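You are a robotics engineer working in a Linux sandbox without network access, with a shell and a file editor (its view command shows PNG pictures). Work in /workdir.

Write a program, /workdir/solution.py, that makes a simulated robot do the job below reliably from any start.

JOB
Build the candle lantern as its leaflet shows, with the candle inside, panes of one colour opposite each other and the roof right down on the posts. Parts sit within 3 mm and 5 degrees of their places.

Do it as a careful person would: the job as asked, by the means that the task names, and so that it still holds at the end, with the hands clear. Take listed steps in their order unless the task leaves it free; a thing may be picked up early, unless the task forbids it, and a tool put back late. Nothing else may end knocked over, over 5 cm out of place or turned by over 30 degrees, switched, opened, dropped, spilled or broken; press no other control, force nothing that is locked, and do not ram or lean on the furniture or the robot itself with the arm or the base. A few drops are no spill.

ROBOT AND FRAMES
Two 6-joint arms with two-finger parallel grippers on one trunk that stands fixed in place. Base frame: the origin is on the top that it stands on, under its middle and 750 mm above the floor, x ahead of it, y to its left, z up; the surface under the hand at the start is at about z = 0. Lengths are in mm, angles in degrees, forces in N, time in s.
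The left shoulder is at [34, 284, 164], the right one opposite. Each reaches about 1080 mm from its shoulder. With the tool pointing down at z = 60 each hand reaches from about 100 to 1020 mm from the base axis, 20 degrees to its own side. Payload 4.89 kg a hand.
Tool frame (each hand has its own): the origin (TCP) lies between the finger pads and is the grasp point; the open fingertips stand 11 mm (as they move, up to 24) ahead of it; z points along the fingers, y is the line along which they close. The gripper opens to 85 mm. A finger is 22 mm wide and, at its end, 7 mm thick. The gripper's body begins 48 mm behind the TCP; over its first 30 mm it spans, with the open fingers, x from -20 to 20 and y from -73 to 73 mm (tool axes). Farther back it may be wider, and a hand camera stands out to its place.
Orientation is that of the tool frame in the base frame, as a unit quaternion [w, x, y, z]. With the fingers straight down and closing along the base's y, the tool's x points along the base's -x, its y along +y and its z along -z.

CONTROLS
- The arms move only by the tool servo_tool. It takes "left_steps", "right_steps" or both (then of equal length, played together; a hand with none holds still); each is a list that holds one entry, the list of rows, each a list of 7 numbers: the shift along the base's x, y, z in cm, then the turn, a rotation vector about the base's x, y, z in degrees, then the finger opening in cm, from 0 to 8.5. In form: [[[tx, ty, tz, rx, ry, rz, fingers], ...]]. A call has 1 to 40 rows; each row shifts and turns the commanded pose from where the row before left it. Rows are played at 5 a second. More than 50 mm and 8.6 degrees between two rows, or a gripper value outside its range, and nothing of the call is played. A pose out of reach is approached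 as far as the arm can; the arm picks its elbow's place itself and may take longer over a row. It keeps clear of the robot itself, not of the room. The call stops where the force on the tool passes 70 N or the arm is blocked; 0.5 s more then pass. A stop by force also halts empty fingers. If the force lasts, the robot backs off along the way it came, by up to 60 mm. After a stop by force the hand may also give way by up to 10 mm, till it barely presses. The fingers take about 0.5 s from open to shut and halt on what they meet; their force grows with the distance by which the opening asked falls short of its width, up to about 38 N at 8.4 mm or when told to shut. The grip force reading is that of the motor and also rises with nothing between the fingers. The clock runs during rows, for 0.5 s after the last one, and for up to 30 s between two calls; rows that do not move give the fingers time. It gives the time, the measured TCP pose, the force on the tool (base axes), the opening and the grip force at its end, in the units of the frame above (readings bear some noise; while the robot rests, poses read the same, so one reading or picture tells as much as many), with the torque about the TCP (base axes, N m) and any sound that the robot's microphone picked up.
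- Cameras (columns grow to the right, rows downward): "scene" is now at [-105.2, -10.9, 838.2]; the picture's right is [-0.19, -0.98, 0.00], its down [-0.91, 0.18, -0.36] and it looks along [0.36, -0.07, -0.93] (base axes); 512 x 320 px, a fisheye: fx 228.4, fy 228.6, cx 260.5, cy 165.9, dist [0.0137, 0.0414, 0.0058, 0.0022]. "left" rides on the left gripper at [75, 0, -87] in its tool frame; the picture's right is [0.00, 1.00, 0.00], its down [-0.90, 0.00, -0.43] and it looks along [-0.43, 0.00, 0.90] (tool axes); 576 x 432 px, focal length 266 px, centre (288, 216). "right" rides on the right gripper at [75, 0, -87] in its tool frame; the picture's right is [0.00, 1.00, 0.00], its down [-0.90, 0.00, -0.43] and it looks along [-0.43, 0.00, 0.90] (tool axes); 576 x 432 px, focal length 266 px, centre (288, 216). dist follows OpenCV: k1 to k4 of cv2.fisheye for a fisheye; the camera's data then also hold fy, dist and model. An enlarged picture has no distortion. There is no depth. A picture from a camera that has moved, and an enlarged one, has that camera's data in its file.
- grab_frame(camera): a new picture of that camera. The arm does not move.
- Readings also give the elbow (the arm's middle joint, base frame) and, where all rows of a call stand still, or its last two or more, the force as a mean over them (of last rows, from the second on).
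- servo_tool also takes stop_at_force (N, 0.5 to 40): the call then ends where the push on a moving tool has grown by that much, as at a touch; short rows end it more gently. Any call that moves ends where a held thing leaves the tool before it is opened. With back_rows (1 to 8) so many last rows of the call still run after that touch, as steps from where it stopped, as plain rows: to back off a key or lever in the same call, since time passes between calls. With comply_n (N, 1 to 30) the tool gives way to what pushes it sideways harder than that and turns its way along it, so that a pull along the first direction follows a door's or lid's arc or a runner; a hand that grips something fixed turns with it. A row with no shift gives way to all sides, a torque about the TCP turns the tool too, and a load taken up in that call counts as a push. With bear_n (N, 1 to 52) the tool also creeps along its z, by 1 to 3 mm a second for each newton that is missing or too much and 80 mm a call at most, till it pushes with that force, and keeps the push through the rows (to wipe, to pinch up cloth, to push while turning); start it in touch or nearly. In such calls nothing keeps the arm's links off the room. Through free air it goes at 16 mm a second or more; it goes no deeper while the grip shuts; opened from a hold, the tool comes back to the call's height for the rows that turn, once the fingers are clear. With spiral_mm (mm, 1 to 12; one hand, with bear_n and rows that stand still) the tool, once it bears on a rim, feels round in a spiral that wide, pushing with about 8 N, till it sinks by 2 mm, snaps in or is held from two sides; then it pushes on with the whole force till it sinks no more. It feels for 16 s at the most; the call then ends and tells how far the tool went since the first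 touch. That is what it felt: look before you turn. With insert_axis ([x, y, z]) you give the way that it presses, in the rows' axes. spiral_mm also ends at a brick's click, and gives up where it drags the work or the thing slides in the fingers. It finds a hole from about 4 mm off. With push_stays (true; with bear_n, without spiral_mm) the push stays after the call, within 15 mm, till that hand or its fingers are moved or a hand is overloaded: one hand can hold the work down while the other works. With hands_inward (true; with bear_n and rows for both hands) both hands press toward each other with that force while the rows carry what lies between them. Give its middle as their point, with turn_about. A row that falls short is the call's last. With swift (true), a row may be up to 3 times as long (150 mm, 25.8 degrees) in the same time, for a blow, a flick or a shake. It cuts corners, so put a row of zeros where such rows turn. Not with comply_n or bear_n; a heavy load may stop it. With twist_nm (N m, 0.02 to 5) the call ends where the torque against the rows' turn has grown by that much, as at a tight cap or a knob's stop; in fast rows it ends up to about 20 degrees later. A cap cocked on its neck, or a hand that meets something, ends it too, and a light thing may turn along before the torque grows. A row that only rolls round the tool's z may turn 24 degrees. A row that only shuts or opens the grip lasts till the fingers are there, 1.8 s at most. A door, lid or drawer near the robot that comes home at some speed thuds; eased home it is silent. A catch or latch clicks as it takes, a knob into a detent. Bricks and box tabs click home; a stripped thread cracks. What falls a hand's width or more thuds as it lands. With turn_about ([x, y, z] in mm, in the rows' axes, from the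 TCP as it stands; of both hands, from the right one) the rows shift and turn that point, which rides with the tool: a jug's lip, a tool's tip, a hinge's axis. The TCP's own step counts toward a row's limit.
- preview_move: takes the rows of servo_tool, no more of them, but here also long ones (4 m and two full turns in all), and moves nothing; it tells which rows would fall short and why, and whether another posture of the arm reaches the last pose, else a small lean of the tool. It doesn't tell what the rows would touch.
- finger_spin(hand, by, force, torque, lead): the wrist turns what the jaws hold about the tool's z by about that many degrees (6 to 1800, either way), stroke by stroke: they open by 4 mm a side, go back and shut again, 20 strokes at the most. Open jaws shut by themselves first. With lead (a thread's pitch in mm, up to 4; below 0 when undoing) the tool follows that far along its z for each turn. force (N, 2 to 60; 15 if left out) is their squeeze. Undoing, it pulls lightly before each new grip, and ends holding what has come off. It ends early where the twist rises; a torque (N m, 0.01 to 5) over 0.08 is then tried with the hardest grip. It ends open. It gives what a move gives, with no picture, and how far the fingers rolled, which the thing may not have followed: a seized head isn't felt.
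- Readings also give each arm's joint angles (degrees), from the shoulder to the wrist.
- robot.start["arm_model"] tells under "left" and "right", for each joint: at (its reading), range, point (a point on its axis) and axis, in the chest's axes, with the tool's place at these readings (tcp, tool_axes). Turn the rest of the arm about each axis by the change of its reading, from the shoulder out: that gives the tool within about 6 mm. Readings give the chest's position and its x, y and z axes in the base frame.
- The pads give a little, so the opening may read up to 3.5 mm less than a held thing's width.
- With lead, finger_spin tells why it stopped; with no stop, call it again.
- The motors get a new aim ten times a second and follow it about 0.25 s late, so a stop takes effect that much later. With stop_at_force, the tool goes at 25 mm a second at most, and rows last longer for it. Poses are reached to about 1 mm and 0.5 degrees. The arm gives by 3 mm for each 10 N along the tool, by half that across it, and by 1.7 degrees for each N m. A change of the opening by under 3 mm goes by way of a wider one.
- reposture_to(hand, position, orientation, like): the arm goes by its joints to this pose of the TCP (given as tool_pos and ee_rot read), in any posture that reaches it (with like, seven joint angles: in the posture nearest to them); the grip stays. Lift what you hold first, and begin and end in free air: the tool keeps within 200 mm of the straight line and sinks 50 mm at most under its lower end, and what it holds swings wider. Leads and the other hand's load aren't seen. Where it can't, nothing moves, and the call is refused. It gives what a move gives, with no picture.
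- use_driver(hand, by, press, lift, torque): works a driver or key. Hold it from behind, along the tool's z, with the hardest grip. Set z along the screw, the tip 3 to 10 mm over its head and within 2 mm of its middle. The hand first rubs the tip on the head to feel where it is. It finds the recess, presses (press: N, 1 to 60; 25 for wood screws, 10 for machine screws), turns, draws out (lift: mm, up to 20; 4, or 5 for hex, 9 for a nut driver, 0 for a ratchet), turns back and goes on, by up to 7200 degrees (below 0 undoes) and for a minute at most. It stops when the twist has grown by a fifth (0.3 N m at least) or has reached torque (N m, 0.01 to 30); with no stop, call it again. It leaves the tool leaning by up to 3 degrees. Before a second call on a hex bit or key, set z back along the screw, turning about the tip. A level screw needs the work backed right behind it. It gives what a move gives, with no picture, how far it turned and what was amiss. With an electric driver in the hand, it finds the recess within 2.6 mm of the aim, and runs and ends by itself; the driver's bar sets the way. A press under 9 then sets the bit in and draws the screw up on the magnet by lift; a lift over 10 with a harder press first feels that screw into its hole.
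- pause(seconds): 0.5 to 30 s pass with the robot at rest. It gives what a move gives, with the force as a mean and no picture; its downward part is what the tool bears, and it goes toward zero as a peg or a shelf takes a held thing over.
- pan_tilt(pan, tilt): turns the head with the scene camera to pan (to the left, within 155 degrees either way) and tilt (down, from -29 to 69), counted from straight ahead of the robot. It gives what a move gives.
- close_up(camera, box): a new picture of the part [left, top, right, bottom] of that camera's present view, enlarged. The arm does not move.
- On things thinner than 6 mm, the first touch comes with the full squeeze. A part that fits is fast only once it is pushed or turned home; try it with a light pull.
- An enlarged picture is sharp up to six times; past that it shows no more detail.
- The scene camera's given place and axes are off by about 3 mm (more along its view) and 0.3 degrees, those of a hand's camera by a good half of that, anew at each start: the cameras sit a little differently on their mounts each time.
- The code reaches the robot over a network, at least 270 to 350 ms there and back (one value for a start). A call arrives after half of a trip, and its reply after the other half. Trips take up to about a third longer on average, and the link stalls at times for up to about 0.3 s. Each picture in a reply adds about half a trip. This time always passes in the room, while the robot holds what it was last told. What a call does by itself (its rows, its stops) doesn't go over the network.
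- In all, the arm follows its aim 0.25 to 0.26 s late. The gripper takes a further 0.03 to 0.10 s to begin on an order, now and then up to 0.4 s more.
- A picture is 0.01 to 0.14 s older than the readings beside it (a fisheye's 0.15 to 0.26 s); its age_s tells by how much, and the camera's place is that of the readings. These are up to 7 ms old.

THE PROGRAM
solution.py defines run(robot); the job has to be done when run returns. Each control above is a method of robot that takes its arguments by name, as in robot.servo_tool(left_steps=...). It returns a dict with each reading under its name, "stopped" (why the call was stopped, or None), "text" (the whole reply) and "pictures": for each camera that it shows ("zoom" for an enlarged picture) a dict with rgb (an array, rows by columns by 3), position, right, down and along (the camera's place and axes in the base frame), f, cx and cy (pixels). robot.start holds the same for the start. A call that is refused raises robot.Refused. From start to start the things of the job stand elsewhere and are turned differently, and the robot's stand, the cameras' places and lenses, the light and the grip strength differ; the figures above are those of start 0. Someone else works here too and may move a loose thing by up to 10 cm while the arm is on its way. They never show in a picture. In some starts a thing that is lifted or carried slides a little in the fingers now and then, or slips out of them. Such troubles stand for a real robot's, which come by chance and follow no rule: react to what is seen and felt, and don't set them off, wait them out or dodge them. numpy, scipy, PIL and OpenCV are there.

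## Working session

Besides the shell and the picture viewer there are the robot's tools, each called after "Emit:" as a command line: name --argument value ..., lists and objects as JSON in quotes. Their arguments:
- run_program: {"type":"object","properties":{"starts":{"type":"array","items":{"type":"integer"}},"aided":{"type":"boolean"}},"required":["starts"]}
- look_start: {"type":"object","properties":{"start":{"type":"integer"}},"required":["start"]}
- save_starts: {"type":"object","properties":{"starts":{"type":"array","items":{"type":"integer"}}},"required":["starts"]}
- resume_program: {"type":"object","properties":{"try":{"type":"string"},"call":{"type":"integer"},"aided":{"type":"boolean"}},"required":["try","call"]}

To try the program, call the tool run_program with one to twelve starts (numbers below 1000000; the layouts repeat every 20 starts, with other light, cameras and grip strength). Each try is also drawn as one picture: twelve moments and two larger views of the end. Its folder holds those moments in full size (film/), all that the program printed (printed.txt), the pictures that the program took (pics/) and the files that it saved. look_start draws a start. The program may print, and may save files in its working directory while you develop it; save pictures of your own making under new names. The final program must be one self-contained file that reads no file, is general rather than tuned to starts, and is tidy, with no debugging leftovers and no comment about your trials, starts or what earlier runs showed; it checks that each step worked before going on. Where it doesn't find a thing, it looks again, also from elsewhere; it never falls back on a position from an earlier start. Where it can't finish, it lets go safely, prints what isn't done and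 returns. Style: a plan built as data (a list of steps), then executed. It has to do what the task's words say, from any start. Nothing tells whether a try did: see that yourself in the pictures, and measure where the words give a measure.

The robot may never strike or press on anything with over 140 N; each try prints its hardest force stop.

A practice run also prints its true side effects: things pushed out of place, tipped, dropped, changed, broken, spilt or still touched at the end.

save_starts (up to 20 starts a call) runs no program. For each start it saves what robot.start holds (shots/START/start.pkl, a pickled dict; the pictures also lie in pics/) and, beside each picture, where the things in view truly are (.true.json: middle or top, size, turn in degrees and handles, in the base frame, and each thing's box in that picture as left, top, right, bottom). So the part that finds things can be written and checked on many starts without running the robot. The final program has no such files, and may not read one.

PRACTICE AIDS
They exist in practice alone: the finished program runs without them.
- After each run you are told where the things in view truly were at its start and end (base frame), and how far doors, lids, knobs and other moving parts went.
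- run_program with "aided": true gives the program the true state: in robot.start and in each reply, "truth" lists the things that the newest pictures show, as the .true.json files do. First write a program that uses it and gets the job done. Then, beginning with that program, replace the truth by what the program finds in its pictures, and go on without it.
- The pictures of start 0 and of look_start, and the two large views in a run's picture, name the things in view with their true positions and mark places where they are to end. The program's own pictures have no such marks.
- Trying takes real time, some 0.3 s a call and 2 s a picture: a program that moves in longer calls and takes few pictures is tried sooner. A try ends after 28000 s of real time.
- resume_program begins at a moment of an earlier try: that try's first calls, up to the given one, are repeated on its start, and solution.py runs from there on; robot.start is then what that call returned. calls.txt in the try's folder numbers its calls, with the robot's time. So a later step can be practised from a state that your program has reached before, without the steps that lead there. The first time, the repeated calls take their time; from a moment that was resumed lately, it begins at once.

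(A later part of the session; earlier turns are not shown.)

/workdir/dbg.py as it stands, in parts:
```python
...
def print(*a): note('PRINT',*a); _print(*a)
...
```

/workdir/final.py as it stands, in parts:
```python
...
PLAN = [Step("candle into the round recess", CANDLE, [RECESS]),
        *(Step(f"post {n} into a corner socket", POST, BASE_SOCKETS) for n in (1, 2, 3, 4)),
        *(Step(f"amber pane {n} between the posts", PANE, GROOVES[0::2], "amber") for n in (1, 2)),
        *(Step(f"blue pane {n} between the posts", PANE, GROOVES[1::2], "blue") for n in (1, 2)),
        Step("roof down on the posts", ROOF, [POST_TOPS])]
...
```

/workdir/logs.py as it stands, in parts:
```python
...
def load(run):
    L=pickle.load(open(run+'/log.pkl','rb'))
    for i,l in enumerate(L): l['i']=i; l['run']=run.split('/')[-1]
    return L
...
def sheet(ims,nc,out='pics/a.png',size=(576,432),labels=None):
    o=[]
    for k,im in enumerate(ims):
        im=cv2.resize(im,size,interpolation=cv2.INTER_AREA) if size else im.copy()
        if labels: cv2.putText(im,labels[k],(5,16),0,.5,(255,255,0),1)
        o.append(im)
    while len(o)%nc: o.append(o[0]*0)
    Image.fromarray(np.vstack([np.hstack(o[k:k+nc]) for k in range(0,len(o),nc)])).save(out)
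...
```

View /tmp/sheet.png

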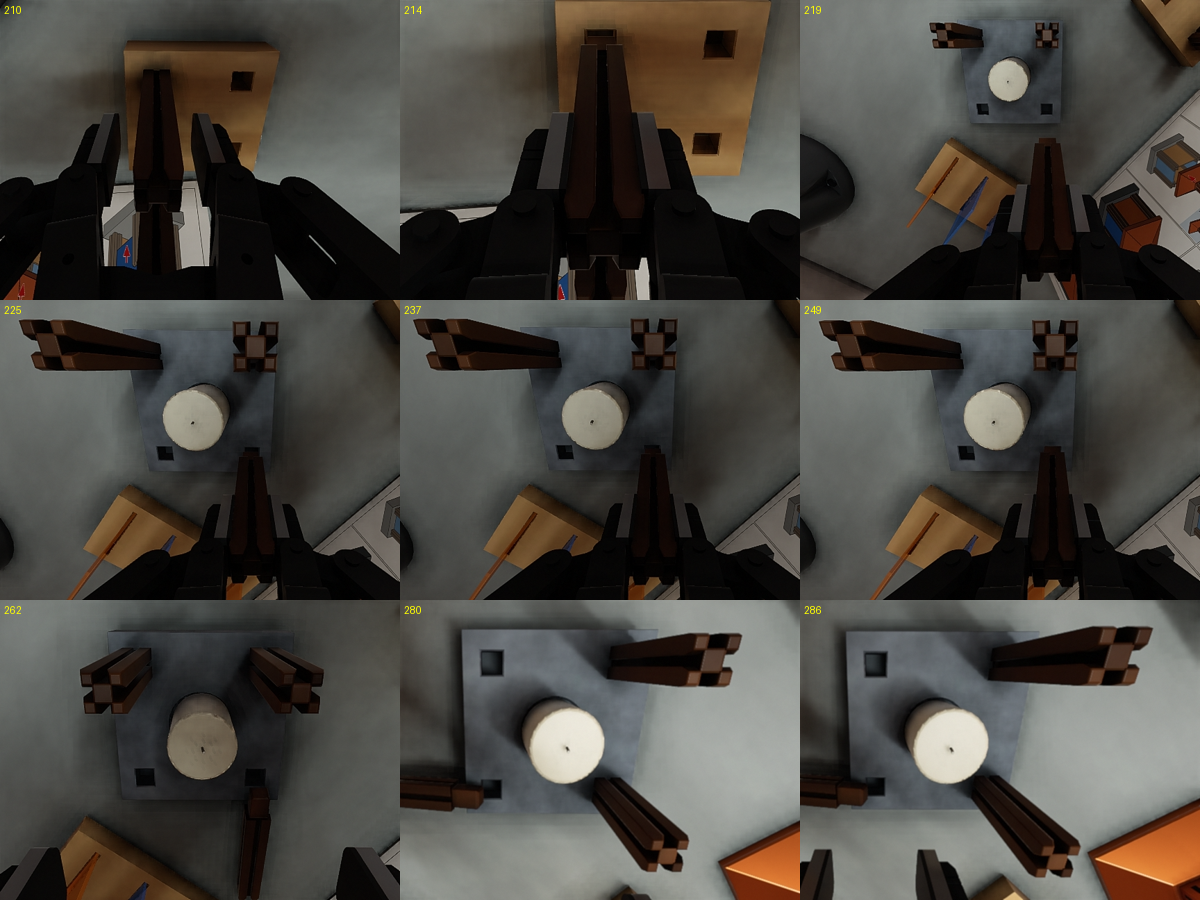

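```bash
cd /workdir && python3 - <<'E'
from PIL import Image, ImageDraw
import json,glob
names=['171','176','182','214','219','225','237','249']
W,H=576,432
im=Image.new('RGB',(W*3,H*3))
for i,n in enumerate(names):
    f=glob.glob(f'runs/042_start1031/pics/{n}_*.png')[0]
    p=Image.open(f).convert('RGB'); print(n,p.size, json.load(open(f[:-4]+'.json')))
    p=p.resize((W,H)).point(lambda v:int(255*(v/255)**0.55)); ImageDraw.Draw(p).text((4,4),n,fill=(255,255,0)); im.paste(p,(W*(i%3),H*(i//3)))
im.save('/tmp/sheet.png')
E
cat dbg.py; cat mk.sh; ls src
```

```text
171 (576, 432) {'position': [281.7, 139.8, 220.7], 'right': [0.0508, 0.9988, 0.0004], 'down': [0.8987, -0.0459, 0.4363], 'along': [0.4356, -0.0218, -0.8998], 'f': 582.7, 'cx': 288.0, 'cy': 111.8, 'age_s': 0.038}
176 (576, 432) {'position': [113.8, -25.9, 341.5], 'right': [0.7681, 0.6403, -0.0022], 'down': [0.5767, -0.6903, 0.437], 'along': [0.2783, -0.3369, -0.8995], 'f': 468.6, 'cx': 215.7, 'cy': 174.6, 'age_s': 0.036}
182 (576, 432) {'position': [113.7, -24.9, 230.0], 'right': [0.7737, 0.6336, 0.0046], 'down': [0.5668, -0.6953, 0.4417], 'along': [0.2831, -0.3391, -0.8971], 'f': 510.2, 'cx': 124.8, 'cy': 151.7, 'age_s': 0.048}
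214 (576, 432) {'position': [220.3, 83.5, 223.1], 'right': [0.053, 0.9986, 0.0039], 'down': [0.904, -0.0497, 0.4246], 'along': [0.4242, -0.019, -0.9053], 'f': 588.7, 'cx': 288.0, 'cy': 109.7, 'age_s': 0.031}
219 (576, 432) {'position': [225.8, -37.5, 345.2], 'right': [0.7663, 0.6424, 0.005], 'down': [0.5803, -0.6954, 0.424], 'along': [0.2759, -0.322, -0.9057], 'f': 362.7, 'cx': 354.9, 'cy': 233.7, 'age_s': 0.038}
225 (576, 432) {'position': [226.1, -38.8, 232.1], 'right': [0.7603, 0.6495, -0.0015], 'down': [0.5902, -0.6899, 0.4191], 'along': [0.2712, -0.3196, -0.9079], 'f': 331.8, 'cx': 359.6, 'cy': 251.0, 'age_s': 0.034}
237 (576, 432) {'position': [226.2, -37.8, 231.6], 'right': [0.7659, 0.6429, 0.0046], 'down': [0.5807, -0.6947, 0.4244], 'along': [0.276, -0.3224, -0.9055], 'f': 334.7, 'cx': 362.7, 'cy': 249.4, 'age_s': 0.024}
249 (576, 432) {'position': [226.5, -38.2, 232.3], 'right': [0.7658, 0.6431, -0.0018], 'down': [0.5844, -0.6947, 0.4194], 'along': [0.2684, -0.3223, -0.9078], 'f': 333.7, 'cx': 361.7, 'cy': 249.9, 'age_s': 0.02}


# ======== debug layer ========
import pickle, time, traceback
LOG=[]; NOTES=[]; CTX={'tag':'','room':None,'step':''}
TN={'lantern base':BASE,'post block':BLOCK,'pane block':RACK,'lantern candle':CANDLE,'lantern roof':ROOF,'lantern post':POST,'lantern pane':PANE}
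def note(*a):
    s=' '.join(str(np.round(x,1)) if isinstance(x,(np.ndarray,float)) else str(x) for x in a)
    NOTES.append(f"[{len(LOG)-1} t={CTX.get('t',0):.0f}] "+s)
class Spy:
    def __init__(s,r): s.r=r; s.start=r.start; s.Refused=r.Refused
    def __getattr__(s,n):
        f=getattr(s.r,n)
        def call(**k):
            rep=f(**k); CTX['t']=rep.get('t',CTX.get('t',0))
            if n in('grab_frame','close_up'):
                room=CTX['room']; pic=list(rep['pictures'].values())[0]
                h={a.name:a for a in room.arms}.get(k['camera'])
                d={q:v for q,v in pic.items() if q!='rgb'}; d['png']=cv2.imencode('.png',pic['rgb'])[1]
                things=[(t.kind.name,t.colour,t.pose.p,t.pose.R,'arm' if isinstance(t.on,Arm) else t.on and t.on.kind.name) for t in room.things]
                LOG.append(dict(tag=CTX['tag'],step=CTX['step'],hand=h and h.name,tool=h and (h.pose.p,h.pose.R),width=h and h.width,pic=d,truth=rep.get('truth',[]),things=things,
                    arms=[(a.pose.p,a.pose.R) for a in room.arms],mount=h and (h.mount.p,h.mount.R),keys=list(rep)[:40] if len(LOG)<4 else None))
            elif n=='servo_tool' and rep['stopped'] and 'as much as was asked' not in rep['stopped']: note('STOPPED',rep['stopped'][:150])
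            elif n=='preview_move' and 'every row is in reach' not in rep['text']: note('REFUSED',list(k),len(list(k.values())[0][0]),rep['text'][:260].replace('\n',' '))
            return rep
        return call
def true_of(t):
    c=[u for u in LOG[-1]['truth'] if TN.get(u['name']) is t.kind] if LOG else []
    return min(c,key=lambda u:length(u['centre']-t.middle)) if c else None
def err(t,R=np.eye(3)):
    u=true_of(t)
    return 'unseen' if u is None else f"{np.round((t.middle-u['centre'])@R,1)} yaw {wrap(t.pose.yaw-u['yaw'],t.kind.symmetry)*(t.kind is not CANDLE):.1f} tilt {u['tilt']}"
def wrap_method(cls,name,before=None,after=None,static=False):
    f=getattr(cls,name)
    def g(*a,**k):
        old=CTX['tag']
        if before: before(*a,**k)
        try: r=f(*a,**k)
        finally: CTX['tag']=old
        if after: after(r,*a,**k)
        return r
    setattr(cls,name,staticmethod(g) if static else g)
def tag(s):
    def b(*a,**k): CTX['tag']=s
    return b
_fit=fit; FITS=[]
def fit(*a,**k):
    r=_fit(*a,**k); FITS.append(r); del FITS[:-7]; return r
wrap_method(Eyes,'survey',tag('survey'),lambda r,s,*a:note('survey',np.array(s.room.sides),[(t.kind.name[-4:],np.round(t.pose.p[:2]).tolist(),round(t.pose.yaw)) for t in s.room.things if not t.on],[t.colour[:1] for t in s.room.kit if t.kind is PANE]))
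wrap_method(Eyes,'calibrate',tag('cal'),lambda r,s,arm:note('cal',arm.name,(CAMERA_MOUNT.inverse()*arm.mount).p,[round(float(f.support),2) for f in FITS[-4:]],err(s.room.base)))
_track=Eyes.track
def track(s,view,t):
    p=t.place
    try: _track(s,view,t)
    finally: note(' track',CTX['tag'],t.kind.name[-5:],[round(float(f.support),2) for f in FITS[-2:]],len(FITS[-1].edges.points) if FITS[-1].edges else 0,'moved',float(length(t.place.p-p.p)),'err',err(t,turn(Z*hand_angles(view.tool)[0])))
Eyes.track=track
_confirm=Eyes.confirm
def confirm(s,view,t):
    try: _confirm(s,view,t)
    finally: note(' confirm',t.kind.name[-5:],round(float(FITS[-1].support),2),float(length(FITS[-1].pose.p-t.pose.p)))
Eyes.confirm=confirm
def _wrapslide(name):
    f0=getattr(Eyes,name)
    def slide(s,view,t):
        u=true_of(t); R=view.tool.R; e0=u and (u['centre']-t.middle)@R; p=t.pose.p; f0(s,view,t)
        F=FITS[-7:] if name=='follow_slide' else FITS[-1:]
        f=next(o for o in F if o.contrast>=(.65 if t.kind is PANE else 1)*max(q.contrast for q in F))
        note(' slide'+'L'*(CTX['tag']=='lift'),t.kind.name,'lean',round(hand_angles(view.tool)[1]),'true',e0,'tilt',u and u['tilt'],'fit',((f.pose.p-p)@R)[::2],round(float(f.support),2),'used',float(length(t.pose.p-p)),'w',t.on.width)
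    setattr(Eyes,name,slide)
_wrapslide('follow_slide'); _wrapslide('follow_shift')
def b_take(s,arm,part,place,hold):
    CTX['tag']='take'; note('TAKE',part.kind.name,arm.name,part.pose.p[:2],np.round(hand_angles(Thing(part.kind,place,part.on).pose*hold)),'h',hold.p[2])
wrap_method(Builder,'take',b_take)
wrap_method(Builder,'put',tag('put'))
wrap_method(Builder,'lift',tag('lift'))
wrap_method(Builder,'check',tag('check'),lambda r,s,arm,part:note(' check',part.kind.name,round(float(FITS[-1].support),2),FITS[-1].pose.p-part.pose.p,'err',err(part)))
wrap_method(Builder,'insert',None,lambda r,arm,part,goal,depth:note(' insert' if r<np.clip(.55*depth,3.5,25) else ' JAM',part.kind.name,(arm.pose.p-goal.p)@turn(Z*hand_angles(goal)[0]),arm.force),static=True)
def b_step(s,step): CTX['step']=step.text
wrap_method(Builder,'carry_out',b_step)
_read=Arm.read
def read(s,reply): _read(s,reply); s.force=np.array(reply.get(f"{s.name}_mean force", reply[f"{s.name}_force"]))
Arm.read=read
_init=Room.__init__
def init(s,robot): _init(s,robot); CTX['room']=s
Room.__init__=init
_print=print
def print(*a): note('PRINT',*a); _print(*a)
_run=run
def run(robot):
    try: _run(Spy(robot))
    except Exception: note(traceback.format_exc()); _print(traceback.format_exc()[-600:])
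    finally:
        note('cpu',time.process_time())
        pickle.dump(LOG,open('log.pkl','wb')); open('notes.txt','w').write('\n'.join(NOTES)+'\n')
#!/bin/bash
cd /workdir
python3 -c "
import glob
open('final.py','w').write('\n\n\n'.join(open(f).read().strip('\n') for f in sorted(glob.glob('src/*.py')))+'\n')"
if [ "$1" = final ]; then cp final.py solution.py; else cat final.py dbg.py $1 > solution.py; fi
python3 -c "exec(open('solution.py').read())" && wc final.py
a_geom.py
b_kit.py
c_edges.py
d_arm.py
e_room.py
f_chart.py
g_eyes.py
h_work.py
i_plan.py
```

View /tmp/sheet.png

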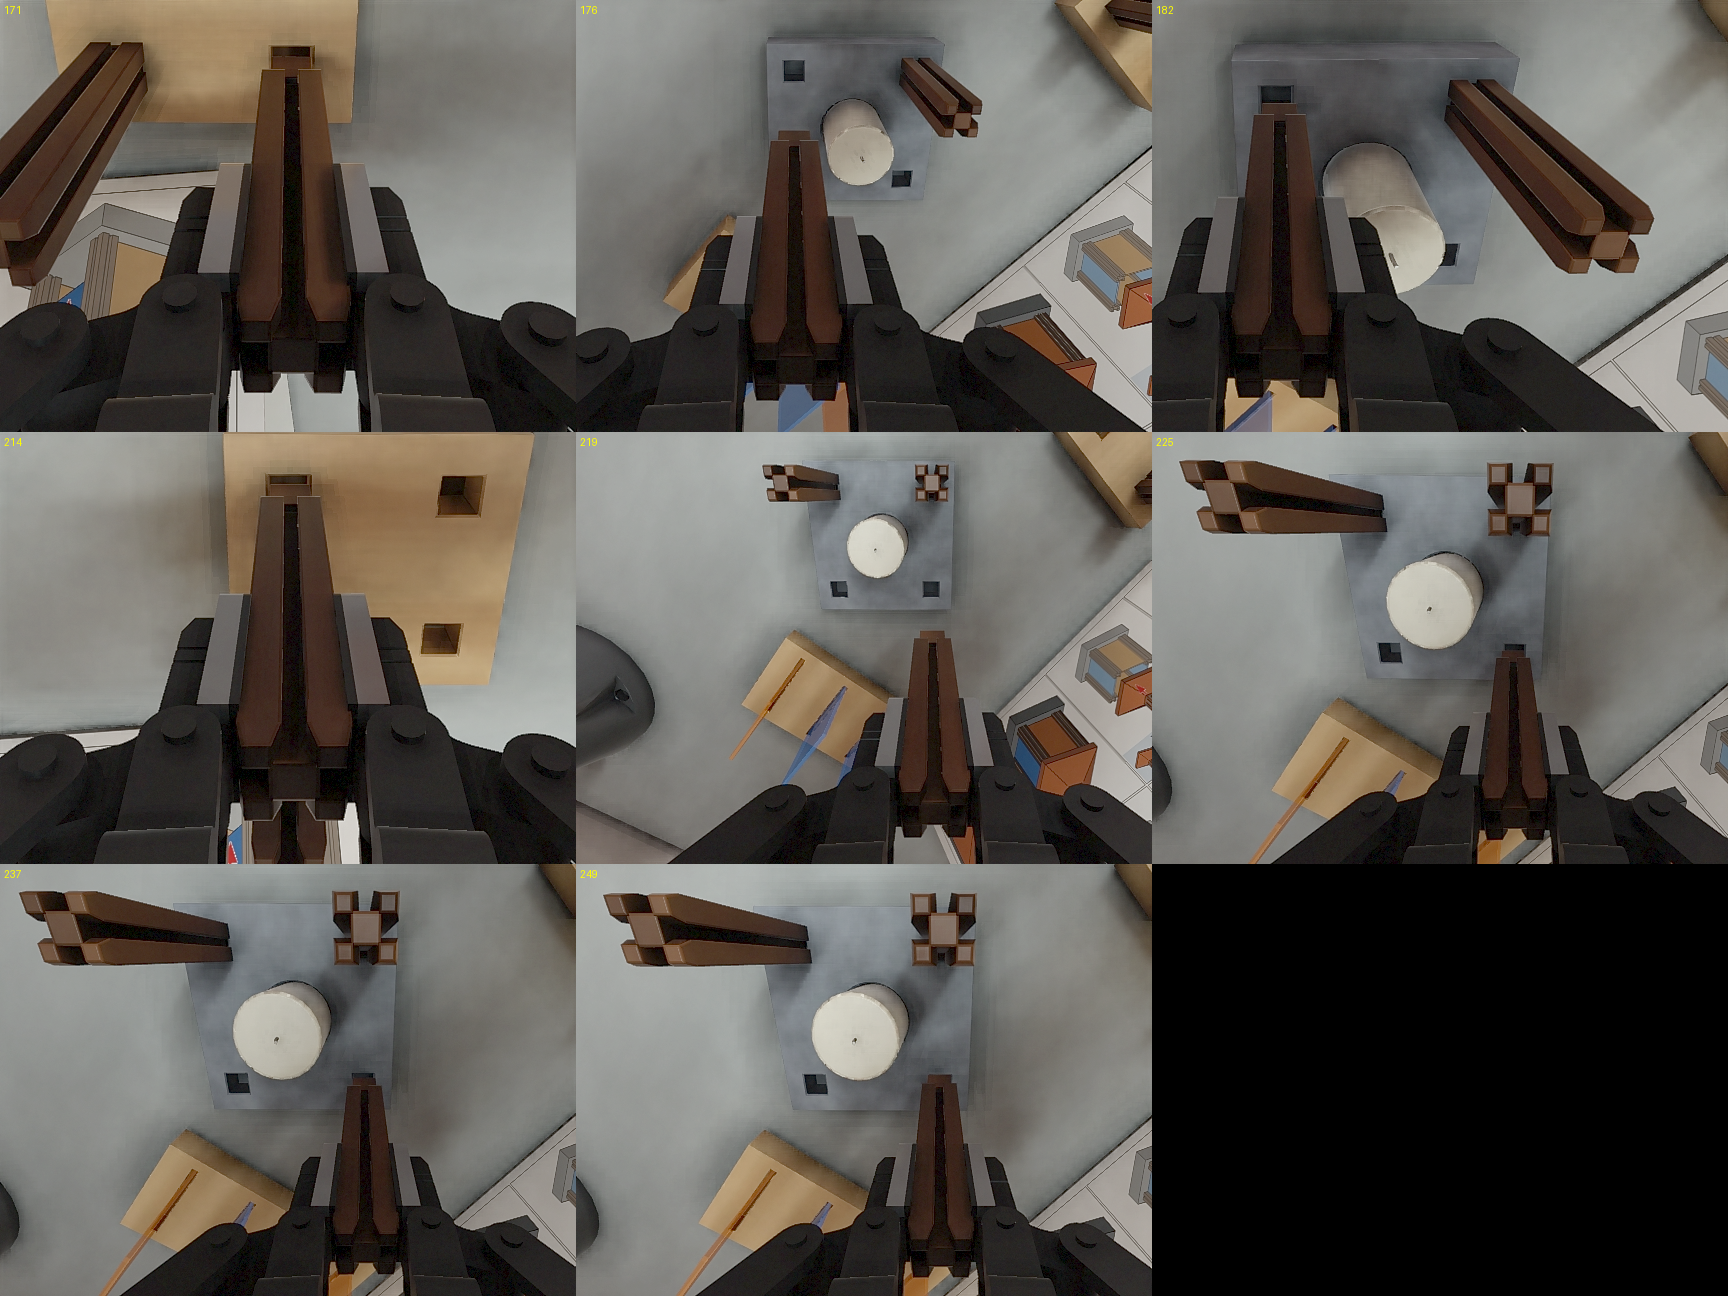

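```bash
cd /workdir && cat > x_short.py <<'E'
PLAN[:] = PLAN[:5]
ATTEMPTS = 2
E
./mk.sh x_short.py
```

```text
 1390  8588 69775 final.py
```

Emit:
run_program --starts '[1031]' --aided true

```text
start 1031: the program ran to its end; ended at 417 s after 253 calls; force stops 0; side effects: none; picture: runs/043_start1031/film.png
truly, at the start (base frame, mm): lantern base middle [219.0, -89.0, 14.0], turned -140.0 degrees; lantern post middle [355.0, 76.0, 69.0], turned -93.0 degrees; lantern post middle [358.0, 136.0, 69.0], turned -93.0 degrees; lantern post middle [298.0, 140.0, 69.0], turned -93.0 degrees; lantern post middle [295.0, 80.0, 69.0], turned -93.0 degrees; lantern pane middle [226.0, -261.0, 56.0], turned -89.0 degrees; lantern pane middle [274.0, -260.0, 56.0], turned -89.0 degrees; lantern pane middle [370.0, -258.0, 56.0], turned -89.0 degrees; lantern pane middle [322.0, -259.0, 56.0], turned -89.0 degrees; lantern candle middle [119.0, -227.0, 28.0], turned -38.0 degrees; lantern roof middle [170.0, 167.0, 32.0], turned -106.0 degrees; lantern leaflet middle [516.0, -86.0, 133.0], turned -88.0 degrees; pane block middle [298.0, -260.0, 13.0], turned -89.0 degrees; post block middle [327.0, 108.0, 14.0], turned -93.0 degrees
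truly, at the end (base frame, mm): lantern base middle [219.0, -89.0, 14.0], turned -140.0 degrees; lantern post middle [214.0, -145.0, 69.0], turned -140.0 degrees; lantern post middle [162.0, -84.0, 69.0], turned -141.0 degrees; lantern post middle [224.0, -33.0, 69.0], turned -140.0 degrees; lantern post middle [275.0, -95.0, 69.0], turned -141.0 degrees; lantern pane middle [226.0, -261.0, 56.0], turned -89.0 degrees; lantern pane middle [274.0, -260.0, 56.0], turned -89.0 degrees; lantern pane middle [370.0, -258.0, 56.0], turned -89.0 degrees; lantern pane middle [322.0, -259.0, 56.0], turned -89.0 degrees; lantern candle middle [220.0, -89.0, 51.0], turned 14.0 degrees; lantern roof middle [170.0, 167.0, 32.0], turned -106.0 degrees; wick rod middle [319.0, 366.0, 71.0], turned 90.0 degrees; wick rod middle [317.0, 422.0, 71.0], turned 90.0 degrees; wick rod middle [263.0, 368.0, 71.0], turned 90.0 degrees; lantern leaflet middle [516.0, -86.0, 133.0], turned -88.0 degrees; wick rod middle [261.0, 422.0, 71.0], turned 90.0 degrees
The lantern is built.
```

```bash
cd /workdir && ./mk.sh final; cat runs/043_start1031/notes.txt | cut -c1-220
```

```text
 1390  8588 69775 final.py
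[2 t=11] survey [-588.  736.] [('base', [219.0, -90.0], 40), ('lock', [327.0, 110.0], -3), ('rack', [299.0, -262.0], -88), ('ndle', [117.0, -225.0], -12), ('roof', [169.0, 168.0], -16)] ['a', 'b', 'b', 'a']
[5 t=44] cal left [0.4 0.3 1.2] [1.0, 1.0, 1.0, 0.98] [-0.6 -0.3  0. ] yaw -0.4 tilt 0
[8 t=70] cal right [ 0.  -0.1 -0.9] [0.96, 1.0, 0.99, 0.99] [-0.3 -0.   0. ] yaw -0.3 tilt 0
[8 t=77] TAKE candle left [ 116.7 -224.8] [-72.  -0.   0.] h 38.0
[9 t=83]  track take andle [1.0, 1.0] 88 moved 2.1 err [-0.8 -0.7 -0.5] yaw -0.0 tilt 0
[10 t=93]  confirm andle 1.0 0.7
[11 t=101]  confirm andle 0.7 0.8
[12 t=106]  slideL candle lean 0 true [ 0.  -0.1  0. ] tilt 0 fit [ 0.  -0.7] 0.7 used 0.0 w 39.0
[13 t=112]  slide candle lean 0 true [-0.4 -0.1  0.1] tilt 0 fit [ 0. -1.] 0.7 used 0.0 w 39.0
[13 t=112]  track put base [1.0, 1.0] 52 moved 0.8 err [-0.8 -0.7  0. ] yaw -0.4 tilt 0
[14 t=124]  slide candle lean 0 true [-0.2 -0.5 -0.5] tilt 0 fit [-0.  -0.2] 0.5 used 0.0 w 39.0
[14 t=124]  track put base [0.82, 0.82] 79 moved 0.9 err [-0.6  0.2  0. ] yaw -0.5 tilt 0
[14 t=136]  insert candle [ 1.1 -0.3 -0.1] [0.  0.1 1. ]
[15 t=143]  track check base [0.99, 0.99] 100 moved 0.7 err [-0.8 -0.5  0. ] yaw -0.5 tilt 0
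[15 t=143]  check candle 1.0 [0.5 0.  2.2] err [-1.9 -0.2 -0.5] yaw -0.0 tilt 0
[15 t=143] TAKE post left [299.1 141.6] [-3. -0.  0.] h 100.0
[16 t=149]  track take block [0.97, 0.96] 531 moved 2.3 err [-0.3 -0.1  0. ] yaw -0.5 tilt 0
[17 t=157]  confirm block 1.0 0.2
[18 t=166]  confirm block 0.8 0.6
[19 t=170]  slideL post lean 0 true [-0.4  0.3 -0.6] tilt 0 fit [ 0.  -2.1] 1.0 used 0.0 w 17.8
[20 t=176]  slide post lean 0 true [-0.6 -0.   0. ] tilt 0 fit [ 0.  -1.9] 1.0 used 0.0 w 17.8
[20 t=176]  track put base [1.0, 1.0] 48 moved 0.3 err [-0.5 -1.1  0. ] yaw -0.4 tilt 0
[21 t=185]  slide post lean 0 true [-0.1 -0.2 -0.1] tilt 0 fit [-0.  -1.8] 1.0 used 0.0 w 17.8
[21 t=185]  track put base [0.88, 0.88] 52 moved 0.6 err [ 0.1 -1.   0. ] yaw -0.3 tilt 0
[21 t=199]  insert post [0.9 0.1 0. ] [ 0.2  0.3 -0.2]
[22 t=206]  track check base [0.88, 0.86] 180 moved 0.5 err [-0.3 -0.7  0. ] yaw -0.5 tilt 0
[22 t=206]  check post 0.8 [0.  0.3 2.2] err [-0.3  0.1 -0.5] yaw -0.5 tilt 0
[22 t=206] TAKE post left [358.4 136. ] [-3. -0.  0.] h 100.0
[23 t=212]  track take block [0.96, 0.96] 513 moved 0.7 err [-0.9  0.3  0. ] yaw -0.4 tilt 0
[24 t=220]  confirm block 0.9 0.1
[25 t=227]  confirm block 0.9 0.3
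[26 t=231]  slideL post lean 0 true [-0.3 -0.4  0.5] tilt 0 fit [ 0.  -1.7] 1.0 used 0.0 w 18.0
[27 t=238]  slide post lean -1 true [-0.9  0.7  0.6] tilt 0 fit [-0.  -1.7] 1.0 used 0.0 w 18.0
[27 t=238]  track put base [0.96, 0.96] 91 moved 0.3 err [-0.6 -0.9  0. ] yaw -0.7 tilt 0
[28 t=250]  slide post lean 0 true [-1.   0.2 -0.4] tilt 0 fit [-0.  -1.7] 1.0 used 0.0 w 18.0
[28 t=250]  track put base [0.97, 0.97] 170 moved 1.2 err [0.2 0.1 0. ] yaw -0.9 tilt 0
[28 t=263]  insert post [-0.3 -0.1  0.1] [-0.3 -0.8  1.2]
[29 t=270]  track check base [0.88, 0.88] 243 moved 0.8 err [-0.2 -0.6  0. ] yaw -0.5 tilt 0
[29 t=270]  check post 1.0 [-0.1  0.2  1.3] err [ 0.1  0.2 -0.5] yaw 0.5 tilt 0
[29 t=270] TAKE post left [294.3  80.2] [-3. -0.  0.] h 100.0
[30 t=276]  track take block [0.93, 0.93] 423 moved 0.7 err [-0.3 -0.1  0. ] yaw -0.5 tilt 0
[31 t=284]  confirm block 0.9 0.6
[32 t=291]  confirm block 0.9 0.7
[33 t=295]  slideL post lean 0 true [-0.4 -0.2 -0.1] tilt 0 fit [ 0.  -1.3] 1.0 used 0.0 w 17.9
[34 t=302]  slide post lean 0 true [ 0.  -0.5  0.1] tilt 0 fit [ 0. -1.] 1.0 used 0.0 w 17.9
[34 t=302]  track put base [0.97, 0.95] 129 moved 0.9 err [-1.  -0.9  0. ] yaw -0.6 tilt 0
[35 t=312]  slide post lean 0 true [ 0.3 -0.1  0.5] tilt 0 fit [-0. -1.] 1.0 used 0.0 w 17.9
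[35 t=312]  track put base [0.93, 0.93] 233 moved 0.5 err [-0.6 -0.5  0. ] yaw -0.6 tilt 0
[35 t=325]  insert post [0.7 0.3 0.2] [-0.1  0.   1.1]
[36 t=333]  track check base [0.85, 0.85] 272 moved 0.2 err [-0.6 -0.7  0. ] yaw -0.4 tilt 0
[36 t=333]  check post 0.9 [ 0.5 -0.1  0.7] err [-0.6  0.7 -0.5] yaw 0.6 tilt 0
[36 t=333] TAKE post left [354.8  76.2] [-3. -0.  0.] h 100.0
[37 t=338]  track take block [0.92, 0.92] 376 moved 0.7 err [-0.9  0.2  0. ] yaw -0.5 tilt 0
[38 t=345]  confirm block 1.0 0.1
[39 t=353]  confirm block 0.9 0.3
[40 t=357]  slideL post lean 0 true [-0.9 -0.4 -0.2] tilt 0 fit [ 0.  -1.8] 1.0 used 0.0 w 18.2
[41 t=364]  slide post lean 1 true [-1.  -0.7 -0.1] tilt 0 fit [ 0.  -1.9] 1.0 used 0.0 w 18.2
[41 t=364]  track put base [0.89, 0.89] 159 moved 0.5 err [-0.7 -0.2  0. ] yaw -0.7 tilt 0
[42 t=376]  slide post lean 0 true [-0.7 -0.6 -0.6] tilt 0 fit [ 0.  -1.9] 1.0 used 0.0 w 18.2
[42 t=376]  track put base [0.89, 0.89] 301 moved 0.5 err [-0.2  0.   0. ] yaw -0.7 tilt 0
[42 t=391]  insert post [-0.4  0.4 -0.1] [-0.3 -1.5  0.3]
[43 t=398]  track check base [0.82, 0.82] 341 moved 0.6 err [ 0.  -0.5  0. ] yaw -0.5 tilt 0
[43 t=398]  check post 0.8 [ 0.2 -1.4 -0.4] err [-0.9 -0.7 -0.5] yaw -0.5 tilt 0
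[43 t=398] PRINT The lantern is built.
[43 t=417] cpu 37.3
```

```bash
cd /workdir && cat > solution.py <<'E'
import numpy as np
def run(robot):
    r = robot.grab_frame(camera="left")
    print(robot.start["text"][:700])
    for u in r["truth"]:
        if u["name"] in ("lantern post", "lantern base"):
            print({k: (np.round(v, 2).tolist() if not isinstance(v, (str, dict, list)) else v) for k, v in u.items() if k not in ("box", "boxes")})
E
```

```text
(no output)
```

Emit:
resume_program --try "042_start1031" --call 196 --aided true

```text
start 1031: the program ran to its end; ended at 322 s after 1 calls; force stops 0; side effects: la post3 is still touched; picture: runs/044_start1031/film.png
truly, at the start (base frame, mm): lantern base middle [219.0, -89.0, 14.0], turned -140.0 degrees; lantern post middle [355.0, 76.0, 69.0], turned -93.0 degrees; lantern post middle [358.0, 136.0, 69.0], turned -93.0 degrees; lantern post middle [298.0, 140.0, 69.0], turned -93.0 degrees; lantern post middle [295.0, 80.0, 69.0], turned -93.0 degrees; lantern pane middle [226.0, -261.0, 56.0], turned -89.0 degrees; lantern pane middle [274.0, -260.0, 56.0], turned -89.0 degrees; lantern pane middle [370.0, -258.0, 56.0], turned -89.0 degrees; lantern pane middle [322.0, -259.0, 56.0], turned -89.0 degrees; lantern candle middle [119.0, -227.0, 28.0], turned -38.0 degrees; lantern roof middle [170.0, 167.0, 32.0], turned -106.0 degrees; lantern leaflet middle [516.0, -86.0, 133.0], turned -88.0 degrees; pane block middle [298.0, -260.0, 13.0], turned -89.0 degrees; post block middle [327.0, 108.0, 14.0], turned -93.0 degrees
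truly, at the end (base frame, mm): lantern base middle [219.0, -89.0, 14.0], turned -140.0 degrees; lantern post middle [355.0, 77.0, 69.0], turned -93.0 degrees; lantern post middle [163.0, -84.0, 69.0], turned -140.0 degrees; lantern post middle [224.0, -33.0, 69.0], turned -140.0 degrees; lantern post middle [274.0, -94.0, 87.0], turned -140.0 degrees; lantern pane middle [226.0, -261.0, 56.0], turned -89.0 degrees; lantern pane middle [274.0, -260.0, 56.0], turned -89.0 degrees; lantern pane middle [370.0, -258.0, 56.0], turned -89.0 degrees; lantern pane middle [322.0, -259.0, 56.0], turned -89.0 degrees; lantern candle middle [219.0, -88.0, 51.0], turned 14.0 degrees; lantern roof middle [170.0, 167.0, 32.0], turned -106.0 degrees; pane block middle [298.0, -260.0, 13.0], turned -89.0 degrees; lantern leaflet middle [516.0, -86.0, 133.0], turned -88.0 degrees; post block middle [327.0, 108.0, 14.0], turned -93.0 degrees
t: 321.2
left_tool_pos: [275.0, -94.8, 128.1]
left_ee_rot: [-0.005, 0.425, 0.905, 0.002]
left_force: [-0.2, -0.1, 0.9]
left_torque: [0.02, -0.01, -0.03]
left_grip_width: 18.0
left_grasp_force: 28.9
left_joint angles: [53.4, 14.8, 0.0, 106.4, 120.7, 89.9, 3.1]
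left_elbow: [122.9, 328.1, 571.4]
right_tool_pos: [265.2, -75.2, 621.0]
right_ee_rot: [-0.001, -0.34, 0.941, 0.002]
right_force: [0.7, -0.1, 0.4]
right_torque: [0.02, -0.01, -0.01]
right_grip_width: 84.8
right_grasp_force: 0.0
right_joint angles: [39.6, -0.3, 0.0, 46.0, 45.7, 89.8, -0.1]
right_elbow: [52.9, -416.6, 590.7]
left joints allow a turn about the tool's z of: [170.0, -170.0]
chest position: [0.0, -0.1, 164.2]
chest axes: [[1.0
{'name': 'lantern base', 'centre': [219.0, -89.0, 14.0], 'size': [116.0, 116.0, 28.0], 'yaw': -140.0, 'tilt': 0, 'foot_top_z': [0.0, 28.0]}
{'name': 'lantern post', 'centre': [355.0, 77.0, 69.0], 'size': [18.0, 18.0, 119.0], 'yaw': -93.0, 'tilt': 0, 'foot_top_z': [9.0, 128.0]}
{'name': 'lantern post', 'centre': [163.0, -84.0, 69.0], 'size': [18.0, 18.0, 119.0], 'yaw': -140.0, 'tilt': 0, 'foot_top_z': [9.0, 128.0]}
{'name': 'lantern post', 'centre': [224.0, -33.0, 69.0], 'size': [18.0, 18.0, 119.0], 'yaw': -140.0, 'tilt': 0, 'foot_top_z': [9.0, 128.0]}
{'name': 'lantern post', 'centre': [274.0, -94.0, 87.0], 'size': [18.0, 18.0, 119.0], 'yaw': -140.0, 'tilt': 2, 'foot_top_z': [28.0, 147.0]}
```

Emit:
resume_program --try "042_start1031" --call 191 --aided true

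```text
start 1031: the program ran to its end; ended at 312 s after 1 calls; force stops 0; side effects: la post3 is still touched; picture: runs/045_start1031/film.png
truly, at the start (base frame, mm): lantern base middle [219.0, -89.0, 14.0], turned -140.0 degrees; lantern post middle [355.0, 76.0, 69.0], turned -93.0 degrees; lantern post middle [358.0, 136.0, 69.0], turned -93.0 degrees; lantern post middle [298.0, 140.0, 69.0], turned -93.0 degrees; lantern post middle [295.0, 80.0, 69.0], turned -93.0 degrees; lantern pane middle [226.0, -261.0, 56.0], turned -89.0 degrees; lantern pane middle [274.0, -260.0, 56.0], turned -89.0 degrees; lantern pane middle [370.0, -258.0, 56.0], turned -89.0 degrees; lantern pane middle [322.0, -259.0, 56.0], turned -89.0 degrees; lantern candle middle [119.0, -227.0, 28.0], turned -38.0 degrees; lantern roof middle [170.0, 167.0, 32.0], turned -106.0 degrees; lantern leaflet middle [516.0, -86.0, 133.0], turned -88.0 degrees; pane block middle [298.0, -260.0, 13.0], turned -89.0 degrees; post block middle [327.0, 108.0, 14.0], turned -93.0 degrees
truly, at the end (base frame, mm): lantern base middle [219.0, -89.0, 14.0], turned -140.0 degrees; lantern post middle [355.0, 77.0, 69.0], turned -93.0 degrees; lantern post middle [163.0, -84.0, 69.0], turned -140.0 degrees; lantern post middle [224.0, -33.0, 69.0], turned -140.0 degrees; lantern post middle [274.0, -95.0, 103.0], turned -140.0 degrees; lantern pane middle [226.0, -261.0, 56.0], turned -89.0 degrees; lantern pane middle [274.0, -260.0, 56.0], turned -89.0 degrees; lantern pane middle [370.0, -258.0, 56.0], turned -89.0 degrees; lantern pane middle [322.0, -259.0, 56.0], turned -89.0 degrees; lantern candle middle [219.0, -88.0, 51.0], turned 14.0 degrees; lantern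 roof middle [170.0, 167.0, 32.0], turned -106.0 degrees; pane block middle [298.0, -260.0, 13.0], turned -89.0 degrees; lantern leaflet middle [516.0, -86.0, 133.0], turned -88.0 degrees; post block middle [327.0, 108.0, 14.0], turned -93.0 degrees
1.25 times; it has an f, cx and cy of its own
{'name': 'lantern base', 'centre': [219.0, -89.0, 14.0], 'size': [116.0, 116.0, 28.0], 'yaw': -140.0, 'tilt': 0, 'foot_top_z': [0.0, 28.0]}
{'name': 'lantern post', 'centre': [355.0, 77.0, 69.0], 'size': [18.0, 18.0, 119.0], 'yaw': -93.0, 'tilt': 0, 'foot_top_z': [9.0, 128.0]}
{'name': 'lantern post', 'centre': [163.0, -84.0, 69.0], 'size': [18.0, 18.0, 119.0], 'yaw': -140.0, 'tilt': 0, 'foot_top_z': [9.0, 128.0]}
{'name': 'lantern post', 'centre': [224.0, -33.0, 69.0], 'size': [18.0, 18.0, 119.0], 'yaw': -140.0, 'tilt': 0, 'foot_top_z': [9.0, 128.0]}
{'name': 'lantern post', 'centre': [274.0, -95.0, 103.0], 'size': [18.0, 18.0, 119.0], 'yaw': -140.0, 'tilt': 1, 'foot_top_z': [43.0, 163.0]}
```

Emit:
resume_program --try "042_start1031" --call 213 --aided true

```text
start 1031: the program ran to its end; ended at 347 s after 1 calls; force stops 0; side effects: la post3 is still touched; picture: runs/046_start1031/film.png
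truly, at the start (base frame, mm): lantern base middle [219.0, -89.0, 14.0], turned -140.0 degrees; lantern post middle [355.0, 76.0, 69.0], turned -93.0 degrees; lantern post middle [358.0, 136.0, 69.0], turned -93.0 degrees; lantern post middle [298.0, 140.0, 69.0], turned -93.0 degrees; lantern post middle [295.0, 80.0, 69.0], turned -93.0 degrees; lantern pane middle [226.0, -261.0, 56.0], turned -89.0 degrees; lantern pane middle [274.0, -260.0, 56.0], turned -89.0 degrees; lantern pane middle [370.0, -258.0, 56.0], turned -89.0 degrees; lantern pane middle [322.0, -259.0, 56.0], turned -89.0 degrees; lantern candle middle [119.0, -227.0, 28.0], turned -38.0 degrees; lantern roof middle [170.0, 167.0, 32.0], turned -106.0 degrees; lantern leaflet middle [516.0, -86.0, 133.0], turned -88.0 degrees; pane block middle [298.0, -260.0, 13.0], turned -89.0 degrees; post block middle [327.0, 108.0, 14.0], turned -93.0 degrees
truly, at the end (base frame, mm): lantern base middle [219.0, -89.0, 14.0], turned -140.0 degrees; lantern post middle [355.0, 77.0, 69.0], turned -93.0 degrees; lantern post middle [163.0, -84.0, 69.0], turned -140.0 degrees; lantern post middle [224.0, -33.0, 69.0], turned -140.0 degrees; lantern post middle [273.0, -93.0, 97.0], turned -140.0 degrees; lantern pane middle [226.0, -261.0, 56.0], turned -89.0 degrees; lantern pane middle [274.0, -260.0, 56.0], turned -89.0 degrees; lantern pane middle [370.0, -258.0, 56.0], turned -89.0 degrees; lantern pane middle [322.0, -259.0, 56.0], turned -89.0 degrees; lantern candle middle [219.0, -88.0, 51.0], turned 14.0 degrees; lantern roof middle [170.0, 167.0, 32.0], turned -106.0 degrees; pane block middle [298.0, -260.0, 13.0], turned -89.0 degrees; lantern leaflet middle [516.0, -86.0, 133.0], turned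 -88.0 degrees; post block middle [327.0, 108.0, 14.0], turned -93.0 degrees
1.26 times; it has an f, cx and cy of its own
{'name': 'lantern base', 'centre': [219.0, -89.0, 14.0], 'size': [116.0, 116.0, 28.0], 'yaw': -140.0, 'tilt': 0, 'foot_top_z': [0.0, 28.0]}
{'name': 'lantern post', 'centre': [355.0, 77.0, 69.0], 'size': [18.0, 18.0, 119.0], 'yaw': -93.0, 'tilt': 0, 'foot_top_z': [9.0, 128.0]}
{'name': 'lantern post', 'centre': [163.0, -84.0, 69.0], 'size': [18.0, 18.0, 119.0], 'yaw': -140.0, 'tilt': 0, 'foot_top_z': [9.0, 128.0]}
{'name': 'lantern post', 'centre': [224.0, -33.0, 69.0], 'size': [18.0, 18.0, 119.0], 'yaw': -140.0, 'tilt': 0, 'foot_top_z': [9.0, 128.0]}
{'name': 'lantern post', 'centre': [273.0, -93.0, 97.0], 'size': [18.0, 18.0, 119.0], 'yaw': -140.0, 'tilt': 4, 'foot_top_z': [37.0, 157.0]}
```

Emit:
resume_program --try "042_start1031" --call 219 --aided true

```text
start 1031: the program ran to its end; ended at 358 s after 1 calls; force stops 0; side effects: la post3 is still touched; picture: runs/047_start1031/film.png
truly, at the start (base frame, mm): lantern base middle [219.0, -89.0, 14.0], turned -140.0 degrees; lantern post middle [355.0, 76.0, 69.0], turned -93.0 degrees; lantern post middle [358.0, 136.0, 69.0], turned -93.0 degrees; lantern post middle [298.0, 140.0, 69.0], turned -93.0 degrees; lantern post middle [295.0, 80.0, 69.0], turned -93.0 degrees; lantern pane middle [226.0, -261.0, 56.0], turned -89.0 degrees; lantern pane middle [274.0, -260.0, 56.0], turned -89.0 degrees; lantern pane middle [370.0, -258.0, 56.0], turned -89.0 degrees; lantern pane middle [322.0, -259.0, 56.0], turned -89.0 degrees; lantern candle middle [119.0, -227.0, 28.0], turned -38.0 degrees; lantern roof middle [170.0, 167.0, 32.0], turned -106.0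 degrees; lantern leaflet middle [516.0, -86.0, 133.0], turned -88.0 degrees; pane block middle [298.0, -260.0, 13.0], turned -89.0 degrees; post block middle [327.0, 108.0, 14.0], turned -93.0 degrees
truly, at the end (base frame, mm): lantern base middle [219.0, -89.0, 14.0], turned -140.0 degrees; lantern post middle [355.0, 77.0, 69.0], turned -93.0 degrees; lantern post middle [163.0, -84.0, 69.0], turned -140.0 degrees; lantern post middle [224.0, -33.0, 69.0], turned -140.0 degrees; lantern post middle [275.0, -94.0, 87.0], turned -140.0 degrees; lantern pane middle [226.0, -261.0, 56.0], turned -89.0 degrees; lantern pane middle [274.0, -260.0, 56.0], turned -89.0 degrees; lantern pane middle [370.0, -258.0, 56.0], turned -89.0 degrees; lantern pane middle [322.0, -259.0, 56.0], turned -89.0 degrees; lantern candle middle [219.0, -88.0, 51.0], turned 14.0 degrees; lantern roof middle [170.0, 167.0, 32.0], turned -106.0 degrees; pane block middle [298.0, -260.0, 13.0], turned -89.0 degrees; lantern leaflet middle [516.0, -86.0, 133.0], turned -88.0 degrees; post block middle [327.0, 108.0, 14.0], turned -93.0 degrees
t: 357.3
left_tool_pos: [276.2, -96.2, 127.3]
left_ee_rot: [-0.002, 0.421, 0.907, 0.002]
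left_force: [0.6, -0.3, 0.8]
left_torque: [0.0, -0.09, -0.03]
left_grip_width: 18.0
left_grasp_force: 28.9
left_joint angles: [53.5, 15.0, 0.0, 106.4, 121.2, 90.1, 3.7]
left_elbow: [123.9, 327.1, 570.4]
right_tool_pos: [265.2, -75.2, 621.0]
right_ee_rot: [-0.001, -0.34, 0.941, 0.002]
right_force: [0.7, -0.1, 0.4]
right_torque: [0.02, -0.01, -0.01]
right_grip_width: 84.8
right_grasp_force: 0.0
right_joint angles: [39.6, -0.3, 0.0, 46.0, 45.7, 89.8, -0.1]
right_elbow: [52.9, -416.6, 590.7]
left joints allow a turn about the tool's z of: [170.0, -170.0]
chest position: [0.0, -0.1, 164.2]
chest axes: [[1.0, 
{'name': 'lantern base', 'centre': [219.0, -89.0, 14.0], 'size': [116.0, 116.0, 28.0], 'yaw': -140.0, 'tilt': 0, 'foot_top_z': [0.0, 28.0]}
{'name': 'lantern post', 'centre': [355.0, 77.0, 69.0], 'size': [18.0, 18.0, 119.0], 'yaw': -93.0, 'tilt': 0, 'foot_top_z': [9.0, 128.0]}
{'name': 'lantern post', 'centre': [163.0, -84.0, 69.0], 'size': [18.0, 18.0, 119.0], 'yaw': -140.0, 'tilt': 0, 'foot_top_z': [9.0, 128.0]}
{'name': 'lantern post', 'centre': [224.0, -33.0, 69.0], 'size': [18.0, 18.0, 119.0], 'yaw': -140.0, 'tilt': 0, 'foot_top_z': [9.0, 128.0]}
{'name': 'lantern post', 'centre': [275.0, -94.0, 87.0], 'size': [18.0, 18.0, 119.0], 'yaw': -140.0, 'tilt': 6, 'foot_top_z': [27.0, 147.0]}
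```

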